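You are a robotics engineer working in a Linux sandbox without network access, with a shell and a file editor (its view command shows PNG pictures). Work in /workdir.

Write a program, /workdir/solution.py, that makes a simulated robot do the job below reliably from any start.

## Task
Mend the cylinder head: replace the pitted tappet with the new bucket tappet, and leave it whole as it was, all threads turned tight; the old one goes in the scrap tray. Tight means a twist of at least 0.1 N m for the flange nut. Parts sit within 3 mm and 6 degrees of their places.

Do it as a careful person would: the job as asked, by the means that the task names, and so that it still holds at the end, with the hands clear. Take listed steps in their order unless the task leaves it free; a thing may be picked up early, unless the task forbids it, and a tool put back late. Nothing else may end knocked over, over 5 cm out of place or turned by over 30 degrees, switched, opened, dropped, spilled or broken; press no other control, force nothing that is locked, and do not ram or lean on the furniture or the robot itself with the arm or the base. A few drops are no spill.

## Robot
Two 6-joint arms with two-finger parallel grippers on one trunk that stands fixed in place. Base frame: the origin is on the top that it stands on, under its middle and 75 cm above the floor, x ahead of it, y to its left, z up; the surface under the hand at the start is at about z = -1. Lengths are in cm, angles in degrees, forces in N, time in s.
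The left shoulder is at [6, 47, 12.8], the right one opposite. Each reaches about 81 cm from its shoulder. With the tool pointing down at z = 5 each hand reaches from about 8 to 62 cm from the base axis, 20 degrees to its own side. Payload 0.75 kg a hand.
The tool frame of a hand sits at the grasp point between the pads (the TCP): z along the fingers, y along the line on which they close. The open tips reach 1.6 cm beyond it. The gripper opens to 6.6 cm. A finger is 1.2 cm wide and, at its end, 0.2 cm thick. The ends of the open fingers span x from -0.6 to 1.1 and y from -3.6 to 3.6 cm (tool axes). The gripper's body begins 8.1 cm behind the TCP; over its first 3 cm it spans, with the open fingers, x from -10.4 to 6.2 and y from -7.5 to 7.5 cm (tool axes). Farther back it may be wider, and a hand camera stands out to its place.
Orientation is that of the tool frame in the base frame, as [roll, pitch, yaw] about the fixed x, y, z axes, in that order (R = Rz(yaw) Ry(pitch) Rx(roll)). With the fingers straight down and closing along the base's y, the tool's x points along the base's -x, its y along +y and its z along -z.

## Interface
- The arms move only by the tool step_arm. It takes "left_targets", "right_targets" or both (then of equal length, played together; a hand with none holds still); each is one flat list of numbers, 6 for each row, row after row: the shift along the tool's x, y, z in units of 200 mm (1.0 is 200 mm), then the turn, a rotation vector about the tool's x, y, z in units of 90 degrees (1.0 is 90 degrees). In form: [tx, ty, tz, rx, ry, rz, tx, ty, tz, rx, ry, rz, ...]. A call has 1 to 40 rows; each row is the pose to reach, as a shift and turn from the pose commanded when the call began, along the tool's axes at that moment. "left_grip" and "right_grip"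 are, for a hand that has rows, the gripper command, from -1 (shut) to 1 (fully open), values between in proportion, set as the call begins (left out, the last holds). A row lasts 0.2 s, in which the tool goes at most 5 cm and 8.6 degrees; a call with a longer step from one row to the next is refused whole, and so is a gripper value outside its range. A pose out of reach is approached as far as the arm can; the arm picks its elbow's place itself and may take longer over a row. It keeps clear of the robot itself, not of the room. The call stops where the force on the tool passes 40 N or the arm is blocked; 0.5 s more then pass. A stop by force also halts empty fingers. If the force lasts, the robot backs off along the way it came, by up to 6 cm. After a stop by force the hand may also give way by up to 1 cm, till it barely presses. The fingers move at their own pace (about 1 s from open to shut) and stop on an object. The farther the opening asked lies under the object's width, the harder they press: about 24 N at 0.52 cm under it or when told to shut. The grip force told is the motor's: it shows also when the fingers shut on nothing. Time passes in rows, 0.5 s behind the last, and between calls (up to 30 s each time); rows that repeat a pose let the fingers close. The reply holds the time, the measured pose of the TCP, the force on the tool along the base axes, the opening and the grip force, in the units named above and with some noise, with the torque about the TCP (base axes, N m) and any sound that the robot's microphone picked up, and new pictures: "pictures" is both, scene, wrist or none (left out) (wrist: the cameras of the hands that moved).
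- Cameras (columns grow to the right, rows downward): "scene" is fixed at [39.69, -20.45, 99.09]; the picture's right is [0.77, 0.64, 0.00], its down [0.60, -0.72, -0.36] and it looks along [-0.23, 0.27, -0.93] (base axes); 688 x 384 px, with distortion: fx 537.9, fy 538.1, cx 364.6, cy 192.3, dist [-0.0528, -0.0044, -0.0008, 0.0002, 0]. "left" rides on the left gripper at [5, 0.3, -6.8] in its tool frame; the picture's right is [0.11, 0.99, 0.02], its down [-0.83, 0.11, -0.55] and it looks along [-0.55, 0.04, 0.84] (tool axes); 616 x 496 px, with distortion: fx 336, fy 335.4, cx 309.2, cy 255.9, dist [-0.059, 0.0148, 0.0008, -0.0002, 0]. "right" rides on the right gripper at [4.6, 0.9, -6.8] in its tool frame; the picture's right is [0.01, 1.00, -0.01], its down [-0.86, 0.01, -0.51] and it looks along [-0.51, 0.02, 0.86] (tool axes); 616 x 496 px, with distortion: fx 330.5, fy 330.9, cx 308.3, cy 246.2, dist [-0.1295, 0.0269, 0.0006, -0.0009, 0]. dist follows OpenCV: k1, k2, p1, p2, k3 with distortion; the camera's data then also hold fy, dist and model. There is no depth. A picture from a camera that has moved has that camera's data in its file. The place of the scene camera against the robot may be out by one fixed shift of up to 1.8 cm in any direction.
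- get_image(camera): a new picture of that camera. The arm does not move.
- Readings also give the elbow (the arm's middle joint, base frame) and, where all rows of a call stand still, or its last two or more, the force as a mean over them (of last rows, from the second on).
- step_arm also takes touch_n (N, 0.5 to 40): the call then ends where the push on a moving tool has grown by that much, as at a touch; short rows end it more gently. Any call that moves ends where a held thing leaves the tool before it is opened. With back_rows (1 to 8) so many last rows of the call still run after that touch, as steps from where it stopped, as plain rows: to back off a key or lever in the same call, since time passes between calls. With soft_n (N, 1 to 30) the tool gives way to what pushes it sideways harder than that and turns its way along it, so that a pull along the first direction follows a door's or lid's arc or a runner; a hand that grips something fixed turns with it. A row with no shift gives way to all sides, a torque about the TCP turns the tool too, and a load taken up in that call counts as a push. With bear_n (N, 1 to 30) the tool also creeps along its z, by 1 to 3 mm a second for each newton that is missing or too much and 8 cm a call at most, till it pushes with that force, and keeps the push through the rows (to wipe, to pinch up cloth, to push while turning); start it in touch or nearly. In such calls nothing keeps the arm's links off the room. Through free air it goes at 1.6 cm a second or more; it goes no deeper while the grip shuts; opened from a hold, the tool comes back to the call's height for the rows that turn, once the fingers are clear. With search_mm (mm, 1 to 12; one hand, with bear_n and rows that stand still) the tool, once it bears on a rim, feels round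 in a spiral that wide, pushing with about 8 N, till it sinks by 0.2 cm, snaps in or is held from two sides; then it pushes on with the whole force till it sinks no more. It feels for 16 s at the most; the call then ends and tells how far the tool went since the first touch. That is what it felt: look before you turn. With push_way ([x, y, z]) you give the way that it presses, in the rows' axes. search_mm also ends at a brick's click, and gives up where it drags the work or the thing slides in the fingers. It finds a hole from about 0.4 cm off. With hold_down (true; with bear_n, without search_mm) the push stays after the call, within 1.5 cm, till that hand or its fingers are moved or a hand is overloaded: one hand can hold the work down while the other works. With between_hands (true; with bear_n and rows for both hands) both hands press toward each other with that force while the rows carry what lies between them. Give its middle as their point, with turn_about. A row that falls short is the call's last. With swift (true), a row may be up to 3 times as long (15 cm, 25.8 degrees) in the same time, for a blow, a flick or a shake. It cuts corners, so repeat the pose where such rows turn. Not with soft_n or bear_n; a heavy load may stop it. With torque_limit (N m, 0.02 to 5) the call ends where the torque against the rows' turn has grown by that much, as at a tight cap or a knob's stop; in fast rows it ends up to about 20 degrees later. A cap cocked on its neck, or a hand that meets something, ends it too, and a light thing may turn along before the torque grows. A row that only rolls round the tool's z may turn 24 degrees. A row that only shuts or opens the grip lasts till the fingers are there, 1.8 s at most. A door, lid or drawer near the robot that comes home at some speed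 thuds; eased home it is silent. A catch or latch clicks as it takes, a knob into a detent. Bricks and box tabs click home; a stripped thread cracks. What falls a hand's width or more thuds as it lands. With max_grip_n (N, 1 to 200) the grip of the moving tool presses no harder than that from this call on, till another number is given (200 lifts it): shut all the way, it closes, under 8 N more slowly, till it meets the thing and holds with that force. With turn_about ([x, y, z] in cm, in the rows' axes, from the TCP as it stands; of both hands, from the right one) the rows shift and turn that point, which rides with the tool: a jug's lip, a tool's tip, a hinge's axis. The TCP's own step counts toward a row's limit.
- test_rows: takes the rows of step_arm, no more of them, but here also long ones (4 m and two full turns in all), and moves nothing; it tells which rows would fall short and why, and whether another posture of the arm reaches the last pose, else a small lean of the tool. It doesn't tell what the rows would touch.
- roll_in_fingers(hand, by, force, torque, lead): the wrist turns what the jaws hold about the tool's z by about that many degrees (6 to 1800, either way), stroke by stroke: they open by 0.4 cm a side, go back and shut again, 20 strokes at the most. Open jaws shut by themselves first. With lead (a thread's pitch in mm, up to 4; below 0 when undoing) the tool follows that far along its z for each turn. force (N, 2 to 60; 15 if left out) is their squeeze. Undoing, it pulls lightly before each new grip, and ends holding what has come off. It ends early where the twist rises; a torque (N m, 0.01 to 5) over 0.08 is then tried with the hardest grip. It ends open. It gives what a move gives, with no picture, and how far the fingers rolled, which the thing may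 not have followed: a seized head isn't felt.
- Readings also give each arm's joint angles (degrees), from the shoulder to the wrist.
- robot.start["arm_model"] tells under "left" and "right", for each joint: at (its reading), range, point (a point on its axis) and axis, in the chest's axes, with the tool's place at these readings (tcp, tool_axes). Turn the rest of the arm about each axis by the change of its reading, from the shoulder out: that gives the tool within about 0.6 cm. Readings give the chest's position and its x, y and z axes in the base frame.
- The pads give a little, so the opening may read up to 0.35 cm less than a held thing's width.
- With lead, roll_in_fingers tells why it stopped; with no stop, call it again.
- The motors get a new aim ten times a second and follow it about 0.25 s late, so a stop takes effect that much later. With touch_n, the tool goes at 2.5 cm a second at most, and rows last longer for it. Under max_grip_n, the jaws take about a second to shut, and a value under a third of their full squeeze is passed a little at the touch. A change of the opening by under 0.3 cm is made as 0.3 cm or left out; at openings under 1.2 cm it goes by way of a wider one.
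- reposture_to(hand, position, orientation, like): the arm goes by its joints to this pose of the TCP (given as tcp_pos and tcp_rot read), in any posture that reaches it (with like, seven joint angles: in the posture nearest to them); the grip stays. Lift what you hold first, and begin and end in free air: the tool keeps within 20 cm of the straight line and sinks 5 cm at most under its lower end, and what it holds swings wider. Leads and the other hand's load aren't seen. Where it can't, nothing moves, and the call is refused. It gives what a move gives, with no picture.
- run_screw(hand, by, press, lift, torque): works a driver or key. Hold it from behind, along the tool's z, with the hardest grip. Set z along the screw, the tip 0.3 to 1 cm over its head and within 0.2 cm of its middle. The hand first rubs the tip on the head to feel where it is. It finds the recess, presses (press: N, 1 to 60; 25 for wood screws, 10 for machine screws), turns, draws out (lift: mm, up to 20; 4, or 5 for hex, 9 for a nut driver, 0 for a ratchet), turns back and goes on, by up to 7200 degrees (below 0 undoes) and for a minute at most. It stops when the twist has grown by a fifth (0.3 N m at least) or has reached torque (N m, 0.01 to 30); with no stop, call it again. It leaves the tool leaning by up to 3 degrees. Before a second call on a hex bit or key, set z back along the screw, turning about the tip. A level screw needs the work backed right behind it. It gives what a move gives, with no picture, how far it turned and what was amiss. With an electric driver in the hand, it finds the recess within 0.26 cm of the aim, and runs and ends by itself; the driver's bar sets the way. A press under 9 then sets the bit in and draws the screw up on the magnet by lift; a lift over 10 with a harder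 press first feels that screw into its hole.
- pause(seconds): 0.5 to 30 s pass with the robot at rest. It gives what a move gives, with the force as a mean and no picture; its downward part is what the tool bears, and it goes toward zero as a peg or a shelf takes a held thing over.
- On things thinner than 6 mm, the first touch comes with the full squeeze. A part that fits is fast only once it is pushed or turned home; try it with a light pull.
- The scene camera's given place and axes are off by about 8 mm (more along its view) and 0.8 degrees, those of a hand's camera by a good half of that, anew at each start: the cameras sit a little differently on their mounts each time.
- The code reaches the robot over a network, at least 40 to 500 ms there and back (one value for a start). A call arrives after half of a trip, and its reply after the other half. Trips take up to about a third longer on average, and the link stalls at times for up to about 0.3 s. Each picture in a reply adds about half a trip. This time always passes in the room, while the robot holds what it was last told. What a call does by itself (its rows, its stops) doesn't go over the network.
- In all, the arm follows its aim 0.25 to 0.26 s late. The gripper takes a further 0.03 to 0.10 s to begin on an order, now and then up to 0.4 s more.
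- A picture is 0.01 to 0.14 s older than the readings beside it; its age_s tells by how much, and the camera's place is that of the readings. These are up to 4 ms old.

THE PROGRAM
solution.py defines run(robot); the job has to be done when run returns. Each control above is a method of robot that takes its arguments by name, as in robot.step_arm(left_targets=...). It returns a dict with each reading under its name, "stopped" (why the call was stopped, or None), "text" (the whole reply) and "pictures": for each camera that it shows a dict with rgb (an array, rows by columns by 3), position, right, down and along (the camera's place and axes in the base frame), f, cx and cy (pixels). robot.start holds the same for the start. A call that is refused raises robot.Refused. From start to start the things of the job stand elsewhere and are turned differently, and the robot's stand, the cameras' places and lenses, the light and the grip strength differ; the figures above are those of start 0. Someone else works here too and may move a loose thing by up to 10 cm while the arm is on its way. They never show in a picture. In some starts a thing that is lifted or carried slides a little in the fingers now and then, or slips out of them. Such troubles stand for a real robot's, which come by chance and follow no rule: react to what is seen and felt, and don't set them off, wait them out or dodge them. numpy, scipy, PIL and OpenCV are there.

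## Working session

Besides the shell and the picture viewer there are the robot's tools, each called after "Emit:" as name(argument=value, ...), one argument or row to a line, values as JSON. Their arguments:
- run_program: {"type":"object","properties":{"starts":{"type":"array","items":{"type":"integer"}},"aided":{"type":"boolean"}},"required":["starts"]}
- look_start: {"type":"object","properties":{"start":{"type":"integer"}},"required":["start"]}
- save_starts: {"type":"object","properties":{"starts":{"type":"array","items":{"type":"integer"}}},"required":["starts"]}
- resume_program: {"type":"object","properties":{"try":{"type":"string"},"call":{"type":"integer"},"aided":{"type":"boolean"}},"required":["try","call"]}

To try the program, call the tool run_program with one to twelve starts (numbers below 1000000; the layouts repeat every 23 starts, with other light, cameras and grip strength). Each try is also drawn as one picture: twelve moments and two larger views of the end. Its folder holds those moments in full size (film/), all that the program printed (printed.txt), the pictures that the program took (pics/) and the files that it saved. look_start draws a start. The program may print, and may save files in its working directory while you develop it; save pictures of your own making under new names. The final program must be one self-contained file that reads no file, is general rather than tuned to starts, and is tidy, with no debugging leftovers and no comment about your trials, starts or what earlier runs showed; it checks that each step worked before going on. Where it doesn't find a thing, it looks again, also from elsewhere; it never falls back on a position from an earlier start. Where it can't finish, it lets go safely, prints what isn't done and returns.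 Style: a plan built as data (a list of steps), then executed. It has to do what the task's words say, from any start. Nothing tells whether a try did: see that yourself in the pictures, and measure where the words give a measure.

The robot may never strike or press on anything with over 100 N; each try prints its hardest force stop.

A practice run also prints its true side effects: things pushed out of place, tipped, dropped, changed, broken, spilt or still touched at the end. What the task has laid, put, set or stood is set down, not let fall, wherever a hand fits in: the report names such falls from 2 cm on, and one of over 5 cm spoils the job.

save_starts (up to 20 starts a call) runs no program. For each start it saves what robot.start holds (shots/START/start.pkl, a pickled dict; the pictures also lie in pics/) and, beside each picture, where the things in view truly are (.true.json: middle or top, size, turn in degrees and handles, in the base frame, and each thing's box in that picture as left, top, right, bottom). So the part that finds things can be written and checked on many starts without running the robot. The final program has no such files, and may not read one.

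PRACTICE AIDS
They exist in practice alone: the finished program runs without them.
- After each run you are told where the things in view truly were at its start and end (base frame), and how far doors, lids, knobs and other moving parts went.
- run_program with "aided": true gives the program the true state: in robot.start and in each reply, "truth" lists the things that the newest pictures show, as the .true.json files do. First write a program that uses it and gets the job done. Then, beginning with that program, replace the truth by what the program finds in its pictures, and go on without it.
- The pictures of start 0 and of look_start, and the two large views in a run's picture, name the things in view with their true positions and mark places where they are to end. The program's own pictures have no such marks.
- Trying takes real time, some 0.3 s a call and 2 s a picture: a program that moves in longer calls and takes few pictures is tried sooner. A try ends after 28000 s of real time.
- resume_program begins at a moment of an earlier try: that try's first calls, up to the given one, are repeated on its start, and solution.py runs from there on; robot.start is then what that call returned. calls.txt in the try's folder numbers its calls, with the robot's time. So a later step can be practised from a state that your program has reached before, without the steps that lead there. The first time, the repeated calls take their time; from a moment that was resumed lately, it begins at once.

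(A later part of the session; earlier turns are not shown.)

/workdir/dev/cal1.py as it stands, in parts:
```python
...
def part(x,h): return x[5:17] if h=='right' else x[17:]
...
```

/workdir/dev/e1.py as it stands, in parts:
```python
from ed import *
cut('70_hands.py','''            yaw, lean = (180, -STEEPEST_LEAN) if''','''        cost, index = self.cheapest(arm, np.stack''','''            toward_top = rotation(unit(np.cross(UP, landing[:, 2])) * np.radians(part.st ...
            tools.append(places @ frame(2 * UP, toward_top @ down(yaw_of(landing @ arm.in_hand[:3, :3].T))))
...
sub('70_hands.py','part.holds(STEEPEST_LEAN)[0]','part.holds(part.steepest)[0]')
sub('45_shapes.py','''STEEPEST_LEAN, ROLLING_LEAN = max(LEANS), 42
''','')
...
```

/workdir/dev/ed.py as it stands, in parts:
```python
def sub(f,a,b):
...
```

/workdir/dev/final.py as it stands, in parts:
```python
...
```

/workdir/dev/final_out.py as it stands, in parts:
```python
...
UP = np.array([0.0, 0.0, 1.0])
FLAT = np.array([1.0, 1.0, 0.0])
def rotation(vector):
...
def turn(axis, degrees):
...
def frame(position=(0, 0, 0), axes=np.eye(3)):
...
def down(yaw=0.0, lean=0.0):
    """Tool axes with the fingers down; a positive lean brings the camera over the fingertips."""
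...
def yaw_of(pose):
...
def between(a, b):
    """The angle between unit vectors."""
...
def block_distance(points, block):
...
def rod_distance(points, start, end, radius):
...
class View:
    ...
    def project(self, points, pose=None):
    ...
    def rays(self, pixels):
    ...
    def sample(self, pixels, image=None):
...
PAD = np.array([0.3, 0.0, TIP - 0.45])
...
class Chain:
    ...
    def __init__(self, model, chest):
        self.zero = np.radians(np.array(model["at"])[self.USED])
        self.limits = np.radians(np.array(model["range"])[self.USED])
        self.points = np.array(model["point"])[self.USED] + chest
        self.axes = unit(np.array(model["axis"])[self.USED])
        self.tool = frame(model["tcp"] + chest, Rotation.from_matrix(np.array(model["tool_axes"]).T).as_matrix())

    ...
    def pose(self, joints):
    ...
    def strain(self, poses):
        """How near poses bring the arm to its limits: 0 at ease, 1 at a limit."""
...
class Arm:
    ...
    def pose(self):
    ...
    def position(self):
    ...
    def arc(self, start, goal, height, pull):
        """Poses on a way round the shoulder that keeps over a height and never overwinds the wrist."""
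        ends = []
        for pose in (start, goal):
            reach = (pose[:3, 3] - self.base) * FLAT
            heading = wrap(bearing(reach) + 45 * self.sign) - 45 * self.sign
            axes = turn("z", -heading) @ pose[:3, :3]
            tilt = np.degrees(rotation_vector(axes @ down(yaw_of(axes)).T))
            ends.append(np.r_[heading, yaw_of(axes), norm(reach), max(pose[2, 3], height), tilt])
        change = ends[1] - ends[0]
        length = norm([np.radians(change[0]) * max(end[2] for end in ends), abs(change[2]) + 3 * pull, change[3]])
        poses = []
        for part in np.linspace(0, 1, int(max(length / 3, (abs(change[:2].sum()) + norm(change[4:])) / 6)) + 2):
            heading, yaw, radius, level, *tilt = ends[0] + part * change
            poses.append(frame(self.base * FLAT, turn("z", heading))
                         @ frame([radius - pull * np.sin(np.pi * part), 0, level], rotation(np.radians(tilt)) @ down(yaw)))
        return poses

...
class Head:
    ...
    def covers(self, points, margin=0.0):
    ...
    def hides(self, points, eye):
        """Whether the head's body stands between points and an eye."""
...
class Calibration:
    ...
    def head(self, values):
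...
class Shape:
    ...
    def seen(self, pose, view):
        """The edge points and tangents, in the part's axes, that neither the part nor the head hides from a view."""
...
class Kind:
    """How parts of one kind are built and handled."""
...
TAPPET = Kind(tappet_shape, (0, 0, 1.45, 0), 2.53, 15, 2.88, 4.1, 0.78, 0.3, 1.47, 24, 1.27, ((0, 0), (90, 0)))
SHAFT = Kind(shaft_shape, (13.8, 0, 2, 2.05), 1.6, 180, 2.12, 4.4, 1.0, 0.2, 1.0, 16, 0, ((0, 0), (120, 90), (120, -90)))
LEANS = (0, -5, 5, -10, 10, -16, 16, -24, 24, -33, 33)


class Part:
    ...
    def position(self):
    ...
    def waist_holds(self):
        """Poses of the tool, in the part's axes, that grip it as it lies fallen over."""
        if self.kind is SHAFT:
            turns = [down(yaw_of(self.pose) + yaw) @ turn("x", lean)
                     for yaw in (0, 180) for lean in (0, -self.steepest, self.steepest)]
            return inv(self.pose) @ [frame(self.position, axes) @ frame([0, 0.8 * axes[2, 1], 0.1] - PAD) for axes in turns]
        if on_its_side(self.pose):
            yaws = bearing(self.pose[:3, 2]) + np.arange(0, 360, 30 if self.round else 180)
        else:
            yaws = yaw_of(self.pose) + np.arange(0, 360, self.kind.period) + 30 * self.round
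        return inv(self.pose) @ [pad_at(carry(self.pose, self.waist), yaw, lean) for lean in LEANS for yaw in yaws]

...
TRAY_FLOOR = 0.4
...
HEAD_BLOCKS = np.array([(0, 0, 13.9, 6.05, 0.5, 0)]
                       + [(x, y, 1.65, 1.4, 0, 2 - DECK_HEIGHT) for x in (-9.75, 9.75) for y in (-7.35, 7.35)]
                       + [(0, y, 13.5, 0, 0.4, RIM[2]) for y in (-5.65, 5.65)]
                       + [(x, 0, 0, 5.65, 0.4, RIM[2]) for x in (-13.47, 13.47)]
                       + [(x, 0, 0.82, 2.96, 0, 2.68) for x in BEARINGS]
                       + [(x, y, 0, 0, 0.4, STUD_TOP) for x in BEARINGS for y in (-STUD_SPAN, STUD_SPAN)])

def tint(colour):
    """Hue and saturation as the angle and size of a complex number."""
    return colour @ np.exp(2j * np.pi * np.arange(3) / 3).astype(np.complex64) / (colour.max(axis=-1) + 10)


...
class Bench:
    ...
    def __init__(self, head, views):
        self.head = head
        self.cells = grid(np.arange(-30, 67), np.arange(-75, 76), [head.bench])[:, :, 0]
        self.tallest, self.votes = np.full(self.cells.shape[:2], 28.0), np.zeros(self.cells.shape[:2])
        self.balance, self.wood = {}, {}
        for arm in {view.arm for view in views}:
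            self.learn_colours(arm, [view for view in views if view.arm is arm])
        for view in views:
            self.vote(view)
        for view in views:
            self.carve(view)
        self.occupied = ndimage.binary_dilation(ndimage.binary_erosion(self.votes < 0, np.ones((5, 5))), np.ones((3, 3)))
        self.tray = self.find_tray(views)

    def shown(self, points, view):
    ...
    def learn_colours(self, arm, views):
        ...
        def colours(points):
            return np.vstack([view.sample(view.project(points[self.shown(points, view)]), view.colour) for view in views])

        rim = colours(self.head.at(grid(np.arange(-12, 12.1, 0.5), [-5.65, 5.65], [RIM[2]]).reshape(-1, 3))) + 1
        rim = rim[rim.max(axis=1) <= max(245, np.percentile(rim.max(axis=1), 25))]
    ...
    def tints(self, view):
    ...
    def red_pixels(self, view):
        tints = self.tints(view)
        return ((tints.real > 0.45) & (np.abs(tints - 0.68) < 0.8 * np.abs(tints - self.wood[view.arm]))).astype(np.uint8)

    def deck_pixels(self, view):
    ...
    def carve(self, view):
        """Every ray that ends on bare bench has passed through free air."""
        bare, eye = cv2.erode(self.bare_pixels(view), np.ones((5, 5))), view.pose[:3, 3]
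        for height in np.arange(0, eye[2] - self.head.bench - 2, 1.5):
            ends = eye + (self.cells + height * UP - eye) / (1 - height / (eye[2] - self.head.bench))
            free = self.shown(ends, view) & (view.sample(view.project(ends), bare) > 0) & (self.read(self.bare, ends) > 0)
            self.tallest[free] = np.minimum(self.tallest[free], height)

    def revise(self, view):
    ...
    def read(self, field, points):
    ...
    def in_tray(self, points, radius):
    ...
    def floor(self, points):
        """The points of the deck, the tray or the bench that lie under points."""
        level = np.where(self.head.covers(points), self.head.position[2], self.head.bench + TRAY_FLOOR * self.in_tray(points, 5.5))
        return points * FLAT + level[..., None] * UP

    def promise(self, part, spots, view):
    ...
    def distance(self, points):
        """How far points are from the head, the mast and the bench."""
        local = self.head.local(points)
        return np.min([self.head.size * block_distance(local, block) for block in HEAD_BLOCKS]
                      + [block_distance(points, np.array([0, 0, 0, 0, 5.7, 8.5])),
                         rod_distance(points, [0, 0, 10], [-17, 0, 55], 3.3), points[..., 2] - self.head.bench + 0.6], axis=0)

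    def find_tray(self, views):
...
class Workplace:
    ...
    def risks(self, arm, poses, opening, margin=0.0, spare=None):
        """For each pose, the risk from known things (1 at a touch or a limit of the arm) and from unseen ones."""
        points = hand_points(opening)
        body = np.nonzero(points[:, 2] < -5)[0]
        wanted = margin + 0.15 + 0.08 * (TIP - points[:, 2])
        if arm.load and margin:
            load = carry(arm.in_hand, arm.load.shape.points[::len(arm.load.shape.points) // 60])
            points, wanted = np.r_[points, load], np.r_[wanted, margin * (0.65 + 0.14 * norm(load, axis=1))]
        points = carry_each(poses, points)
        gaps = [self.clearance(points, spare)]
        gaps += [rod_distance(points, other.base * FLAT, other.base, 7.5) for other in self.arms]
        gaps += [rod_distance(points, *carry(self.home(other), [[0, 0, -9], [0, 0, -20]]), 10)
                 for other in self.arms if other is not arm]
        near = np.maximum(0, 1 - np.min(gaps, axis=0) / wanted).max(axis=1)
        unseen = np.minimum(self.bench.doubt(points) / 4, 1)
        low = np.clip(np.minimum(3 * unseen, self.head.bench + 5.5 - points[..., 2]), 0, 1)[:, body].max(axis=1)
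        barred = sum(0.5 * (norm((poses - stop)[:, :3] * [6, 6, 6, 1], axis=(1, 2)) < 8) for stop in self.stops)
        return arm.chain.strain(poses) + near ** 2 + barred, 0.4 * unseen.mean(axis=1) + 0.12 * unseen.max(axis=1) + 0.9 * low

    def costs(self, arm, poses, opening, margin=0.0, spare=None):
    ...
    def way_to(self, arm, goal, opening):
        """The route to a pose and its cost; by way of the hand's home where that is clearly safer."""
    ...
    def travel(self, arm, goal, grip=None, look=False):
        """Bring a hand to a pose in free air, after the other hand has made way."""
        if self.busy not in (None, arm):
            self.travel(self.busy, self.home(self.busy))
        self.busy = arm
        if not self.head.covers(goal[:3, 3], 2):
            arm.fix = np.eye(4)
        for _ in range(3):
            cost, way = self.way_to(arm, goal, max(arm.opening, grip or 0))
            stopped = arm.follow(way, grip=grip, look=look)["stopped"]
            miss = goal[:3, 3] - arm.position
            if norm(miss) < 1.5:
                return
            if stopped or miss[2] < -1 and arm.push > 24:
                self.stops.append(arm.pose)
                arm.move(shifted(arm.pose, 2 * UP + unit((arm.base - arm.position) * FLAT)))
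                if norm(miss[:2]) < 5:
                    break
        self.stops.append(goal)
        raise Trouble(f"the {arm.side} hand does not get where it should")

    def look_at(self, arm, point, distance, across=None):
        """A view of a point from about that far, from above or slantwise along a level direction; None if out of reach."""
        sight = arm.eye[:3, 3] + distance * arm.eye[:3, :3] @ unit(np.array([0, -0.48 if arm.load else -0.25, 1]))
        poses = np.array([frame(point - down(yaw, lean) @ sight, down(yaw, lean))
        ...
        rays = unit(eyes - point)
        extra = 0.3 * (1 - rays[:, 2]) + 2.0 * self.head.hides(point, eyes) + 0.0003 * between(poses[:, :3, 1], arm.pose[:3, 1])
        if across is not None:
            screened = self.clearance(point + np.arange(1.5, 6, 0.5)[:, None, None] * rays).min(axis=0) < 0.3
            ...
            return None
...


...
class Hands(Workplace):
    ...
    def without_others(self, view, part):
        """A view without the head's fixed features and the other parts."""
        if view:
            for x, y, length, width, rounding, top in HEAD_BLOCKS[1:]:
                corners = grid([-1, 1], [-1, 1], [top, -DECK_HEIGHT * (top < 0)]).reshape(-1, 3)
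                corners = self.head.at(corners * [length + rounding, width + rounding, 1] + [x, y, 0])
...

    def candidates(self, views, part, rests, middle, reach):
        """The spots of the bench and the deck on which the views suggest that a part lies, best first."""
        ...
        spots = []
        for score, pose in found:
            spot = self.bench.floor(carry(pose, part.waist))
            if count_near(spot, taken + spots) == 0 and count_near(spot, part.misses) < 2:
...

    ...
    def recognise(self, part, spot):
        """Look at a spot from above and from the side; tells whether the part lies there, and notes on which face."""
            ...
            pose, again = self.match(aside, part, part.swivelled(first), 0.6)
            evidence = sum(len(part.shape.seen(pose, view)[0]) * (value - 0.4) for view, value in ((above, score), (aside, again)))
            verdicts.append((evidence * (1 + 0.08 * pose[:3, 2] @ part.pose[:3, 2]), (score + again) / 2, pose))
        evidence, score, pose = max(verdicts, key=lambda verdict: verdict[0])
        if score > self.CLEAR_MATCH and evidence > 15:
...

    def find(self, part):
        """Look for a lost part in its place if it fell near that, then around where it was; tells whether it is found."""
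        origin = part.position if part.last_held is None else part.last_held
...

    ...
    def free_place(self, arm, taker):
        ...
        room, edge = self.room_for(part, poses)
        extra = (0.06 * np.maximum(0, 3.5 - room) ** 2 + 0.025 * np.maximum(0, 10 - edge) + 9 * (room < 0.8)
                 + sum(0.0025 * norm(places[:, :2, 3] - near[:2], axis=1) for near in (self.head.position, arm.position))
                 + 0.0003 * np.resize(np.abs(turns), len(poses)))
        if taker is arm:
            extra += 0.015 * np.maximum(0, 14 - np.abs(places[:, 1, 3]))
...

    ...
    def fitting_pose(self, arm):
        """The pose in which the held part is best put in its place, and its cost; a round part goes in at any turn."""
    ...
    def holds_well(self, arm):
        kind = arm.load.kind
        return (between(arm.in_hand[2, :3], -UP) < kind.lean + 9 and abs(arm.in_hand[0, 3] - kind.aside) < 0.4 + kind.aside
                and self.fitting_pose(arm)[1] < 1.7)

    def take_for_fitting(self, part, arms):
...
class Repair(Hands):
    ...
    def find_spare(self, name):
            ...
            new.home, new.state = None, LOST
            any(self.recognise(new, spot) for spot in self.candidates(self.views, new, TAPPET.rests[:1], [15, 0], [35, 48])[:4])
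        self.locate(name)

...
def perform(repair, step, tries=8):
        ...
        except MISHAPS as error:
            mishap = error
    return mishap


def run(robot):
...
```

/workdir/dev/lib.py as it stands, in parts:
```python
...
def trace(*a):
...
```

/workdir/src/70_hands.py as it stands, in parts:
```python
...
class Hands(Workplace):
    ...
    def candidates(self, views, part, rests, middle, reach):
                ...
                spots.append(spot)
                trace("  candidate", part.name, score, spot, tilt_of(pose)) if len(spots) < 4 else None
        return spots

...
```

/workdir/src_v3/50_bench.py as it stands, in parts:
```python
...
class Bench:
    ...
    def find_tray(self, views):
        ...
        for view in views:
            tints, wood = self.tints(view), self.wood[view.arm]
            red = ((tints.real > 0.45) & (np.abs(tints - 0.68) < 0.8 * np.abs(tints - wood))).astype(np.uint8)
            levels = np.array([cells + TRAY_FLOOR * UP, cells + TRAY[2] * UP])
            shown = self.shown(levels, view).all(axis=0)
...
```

```bash
cd /workdir/dev; python3 - <<'E'
from ed import *
sub('30_arm.py','''            poses.append(frame(self.base * FLAT, turn("z", heading))
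                         @ frame([radius - pull * np.sin(np.pi * part), 0, level], rotation(np.radians(tilt)) @ down(yaw)))
''','''            ahead = frame([radius - pull * np.sin(np.pi * part), 0, level], rotation(np.radians(tilt)) @ down(yaw))
            poses.append(frame(self.base * FLAT, turn("z", heading)) @ ahead)
''')
sub('30_arm.py','''        self.limits = np.radians(np.array(model["range"])[self.USED])
''','')
sub('45_shapes.py','''SHAFT = Kind(shaft_shape, (13.8, 0, 2, 2.05), 1.6, 180, 2.12, 4.4, 1.0, 0.2, 1.0, 16, 0, ((0, 0), (120, 90), (120, -90)))
''','''SHAFT = Kind(shaft_shape, (13.8, 0, 2, 2.05), 1.6, 180, 2.12, 4.4, 1.0, 0.2, 1.0, 16, 0,
             ((0, 0), (120, 90), (120, -90)))
''')
sub('45_shapes.py','''            return inv(self.pose) @ [frame(self.position, axes) @ frame([0, 0.8 * axes[2, 1], 0.1] - PAD) for axes in turns]
''','''            return inv(self.pose) @ [frame(self.position, axes) @ frame([0, 0.8 * axes[2, 1], 0.1] - PAD)
                                     for axes in turns]
''')
sub('50_bench.py','''        self.occupied = ndimage.binary_dilation(ndimage.binary_erosion(self.votes < 0, np.ones((5, 5))), np.ones((3, 3)))
''','''        cores = ndimage.binary_erosion(self.votes < 0, np.ones((5, 5)))
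        self.occupied = ndimage.binary_dilation(cores, np.ones((3, 3)))
''')
sub('50_bench.py','''            return np.vstack([view.sample(view.project(points[self.shown(points, view)]), view.colour) for view in views])
''','''            return np.vstack([view.sample(view.project(points[self.shown(points, view)]), view.colour)
                              for view in views])
''')
sub('50_bench.py','''        tints = self.tints(view)
        return ((tints.real > 0.45) & (np.abs(tints - 0.68) < 0.8 * np.abs(tints - self.wood[view.arm]))).astype(np.uint8)
''','''        tints, wood = self.tints(view), self.wood[view.arm]
        return ((tints.real > 0.45) & (np.abs(tints - 0.68) < 0.8 * np.abs(tints - wood))).astype(np.uint8)
''')
sub('50_bench.py','''            free = self.shown(ends, view) & (view.sample(view.project(ends), bare) > 0) & (self.read(self.bare, ends) > 0)
''','''            free = self.shown(ends, view) & (view.sample(view.project(ends), bare) > 0)
            free &= self.read(self.bare, ends) > 0
''')
sub('50_bench.py','''        level = np.where(self.head.covers(points), self.head.position[2], self.head.bench + TRAY_FLOOR * self.in_tray(points, 5.5))
''','''        level = np.where(self.head.covers(points), self.head.position[2],
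                         self.head.bench + TRAY_FLOOR * self.in_tray(points, 5.5))
''')
sub('50_bench.py','''        return np.min([self.head.size * block_distance(local, block) for block in HEAD_BLOCKS]
                      + [block_distance(points, np.array([0, 0, 0, 0, 5.7, 8.5])),
                         rod_distance(points, [0, 0, 10], [-17, 0, 55], 3.3), points[..., 2] - self.head.bench + 0.6], axis=0)
''','''        head = [self.head.size * block_distance(local, block) for block in HEAD_BLOCKS]
        mast = [block_distance(points, MAST_FOOT), rod_distance(points, *MAST)]
        return np.min([*head, *mast, points[..., 2] - self.head.bench + 0.6], axis=0)
''')
sub('50_bench.py','''

def tint(colour):''','''# The robot's own camera mast: its foot as such a block, and its pole as two ends and a radius.
MAST_FOOT, MAST = np.array([0, 0, 0, 0, 5.7, 8.5]), ([0, 0, 10], [-17, 0, 55], 3.3)


def tint(colour):''')
sub('60_job.py','''        return arm.chain.strain(poses) + near ** 2 + barred, 0.4 * unseen.mean(axis=1) + 0.12 * unseen.max(axis=1) + 0.9 * low
''','''        return (arm.chain.strain(poses) + near ** 2 + barred,
                0.4 * unseen.mean(axis=1) + 0.12 * unseen.max(axis=1) + 0.9 * low)
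''')
sub('60_job.py','''"""A view of a point from about that far, from above or slantwise along a level direction; None if out of reach."""''','''"""A view of a point from that far, from above or slantwise along a level direction; None if out of reach."""''')
sub('60_job.py','''        extra = 0.3 * (1 - rays[:, 2]) + 2.0 * self.head.hides(point, eyes) + 0.0003 * between(poses[:, :3, 1], arm.pose[:3, 1])
''','''        roll = between(poses[:, :3, 1], arm.pose[:3, 1])
        extra = 0.3 * (1 - rays[:, 2]) + 2.0 * self.head.hides(point, eyes) + 0.0003 * roll
''')
sub('60_job.py','''            cost, way = self.way_to(arm, goal, max(arm.opening, grip or 0))
            trace("  route", arm.side, goal[:3, 3], yaw_of(goal), "cost", cost, "top", max(p[2, 3] for p in way), len(way)) if cost else None
''','''            _, way = self.way_to(arm, goal, max(arm.opening, grip or 0))
            trace("  route", arm.side, goal[:3, 3], yaw_of(goal), "cost", _, "top", max(p[2, 3] for p in way), len(way)) if _ else None
''')
sub('70_hands.py','''        for score, pose in found:
''','''        for _, pose in found:
''')
sub('70_hands.py','''trace("  candidate", part.name, score, spot''','''trace("  candidate", part.name, _, spot''')
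sub('70_hands.py','''            evidence = sum(len(part.shape.seen(pose, view)[0]) * (value - 0.4) for view, value in ((above, score), (aside, again)))
''','''            evidence = sum(len(part.shape.seen(pose, view)[0]) * (value - 0.4)
                           for view, value in ((above, score), (aside, again)))
''')
sub('70_hands.py','''"""Look for a lost part in its place if it fell near that, then around where it was; tells whether it is found."""''','''"""Look for a lost part in its place if it fell near that, then around where it was; tells if it is found."""''')
sub('70_hands.py','''                if view:
                    any(self.recognise(part, spot) for spot in self.candidates([view], part, part.kind.rests, point, 18)[:2])
''','''                if view:
                    self.recognise_among(part, self.candidates([view], part, part.kind.rests, point, 18)[:2])
''')
sub('70_hands.py','''    def find(self, part):
''','''    def recognise_among(self, part, spots):
        for spot in spots:
            if self.recognise(part, spot):
                return

    def find(self, part):
''')
sub('80_steps.py','''            any(self.recognise(new, spot) for spot in self.candidates(self.views, new, TAPPET.rests[:1], [15, 0], [35, 48])[:4])
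''','''            self.recognise_among(new, self.candidates(self.views, new, TAPPET.rests[:1], [15, 0], [35, 48])[:4])
''')
sub('70_hands.py','''        extra = (0.06 * np.maximum(0, 3.5 - room) ** 2 + 0.025 * np.maximum(0, 10 - edge) + 9 * (room < 0.8)
                 + sum(0.0025 * norm(places[:, :2, 3] - near[:2], axis=1) for near in (self.head.position, arm.position))
                 + 0.0003 * np.resize(np.abs(turns), len(poses)))
''','''        detour = sum(norm(places[:, :2, 3] - near[:2], axis=1) for near in (self.head.position, arm.position))
        extra = (0.06 * np.maximum(0, 3.5 - room) ** 2 + 0.025 * np.maximum(0, 10 - edge) + 9 * (room < 0.8)
                 + 0.0025 * detour + 0.0003 * np.resize(np.abs(turns), len(poses)))
''')
sub('70_hands.py','''        return (between(arm.in_hand[2, :3], -UP) < kind.lean + 9 and abs(arm.in_hand[0, 3] - kind.aside) < 0.4 + kind.aside
                and self.fitting_pose(arm)[1] < 1.7)
''','''        return (between(arm.in_hand[2, :3], -UP) < kind.lean + 9
                and abs(arm.in_hand[0, 3] - kind.aside) < 0.4 + kind.aside and self.fitting_pose(arm)[1] < 1.7)
''')
sub('80_steps.py','''            mishap = error
    return mishap
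''','''            mishap = error
            print(f"While trying to {step}: {mishap}.")
    return mishap
''')
E
cd ..; sh dev/build.sh; python3 dev/final.py; python3 dev/unused.py; grep -n "MAST_FOOT, MAST" -B8 -A5 dev/final_out.py; grep -n "#" dev/final_out.py | cut -c1-150
```

```text
global run
global __str__
attrs set()
999-# The head's fixed features as upright blocks: middle, half length, half width, rounding, top.
1000-HEAD_BLOCKS = np.array([(0, 0, 13.9, 6.05, 0.5, 0)]
1001-                       + [(x, y, 1.65, 1.4, 0, 2 - DECK_HEIGHT) for x in (-9.75, 9.75) for y in (-7.35, 7.35)]
1002-                       + [(0, y, 13.5, 0, 0.4, RIM[2]) for y in (-5.65, 5.65)]
1003-                       + [(x, 0, 0, 5.65, 0.4, RIM[2]) for x in (-13.47, 13.47)]
1004-                       + [(x, 0, 0.82, 2.96, 0, 2.68) for x in BEARINGS]
1005-                       + [(x, y, 0, 0, 0.4, STUD_TOP) for x in BEARINGS for y in (-STUD_SPAN, STUD_SPAN)])
1006-# The robot's own camera mast: its foot as such a block, and its pole as two ends and a radius.
1007:MAST_FOOT, MAST = np.array([0, 0, 0, 0, 5.7, 8.5]), ([0, 0, 10], [-17, 0, 55], 3.3)
1008-
1009-
1010-def tint(colour):
1011-    """Hue and saturation as the angle and size of a complex number."""
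1012-    return colour @ np.exp(2j * np.pi * np.arange(3) / 3).astype(np.complex64) / (colour.max(axis=-1) + 10)
26:# ---------------------------------------------------------------------------------------------------- geometry
157:# ---------------------------------------------------------------------------------------------------- pictures
284:# ---------------------------------------------------------------------------------------------------- arms
289:# Outline of a fingertip as its camera sees it, in tool axes with y counted from the gripping face.
541:# ---------------------------------------------------------------------------------------------------- the head
543:# The head's proportions: origin in the middle of its deck, x along the camshaft. Its size is measured anew.
678:# ---------------------------------------------------------------------------------------------------- loose parts
866:    block: tuple    # half length, half width, rounding and top of an upright block round it
867:    height: float   # of its origin above the bench
868:    period: int     # the turn after which it is gripped alike
869:    width: float    # between the fingers
870:    opening: float  # of the fingers as they come down beside it
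871:    depth: float    # of the fingertips under its origin
872:    aside: float    # of its origin along the tool's x
873:    entry: float    # how far above its place it first meets the head
874:    lean: int       # the most that the tool may lean when it fits the part
875:    waist: float    # how far under its origin it is gripped when it has fallen over
876:    rests: tuple    # its tilt and its turn about its own axis on each face that it can lie on
995:# ---------------------------------------------------------------------------------------------------- the bench
999:# The head's fixed features as upright blocks: middle, half length, half width, rounding, top.
1006:# The robot's own camera mast: its foot as such a block, and its pole as two ends and a radius.
1180:# ---------------------------------------------------------------------------------------------------- getting about
1372:# ---------------------------------------------------------------------------------------------------- handling
1804:# ---------------------------------------------------------------------------------------------------- the nuts
1947:# ---------------------------------------------------------------------------------------------------- the repair
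2143:    blocking: bool = True  # whether the later steps cannot be done without it
```

```bash
cd /workdir; python3 dev/final.py go; cp -r src src_v6; wc solution.py
```

```text
  2195  13276 112375 solution.py
```

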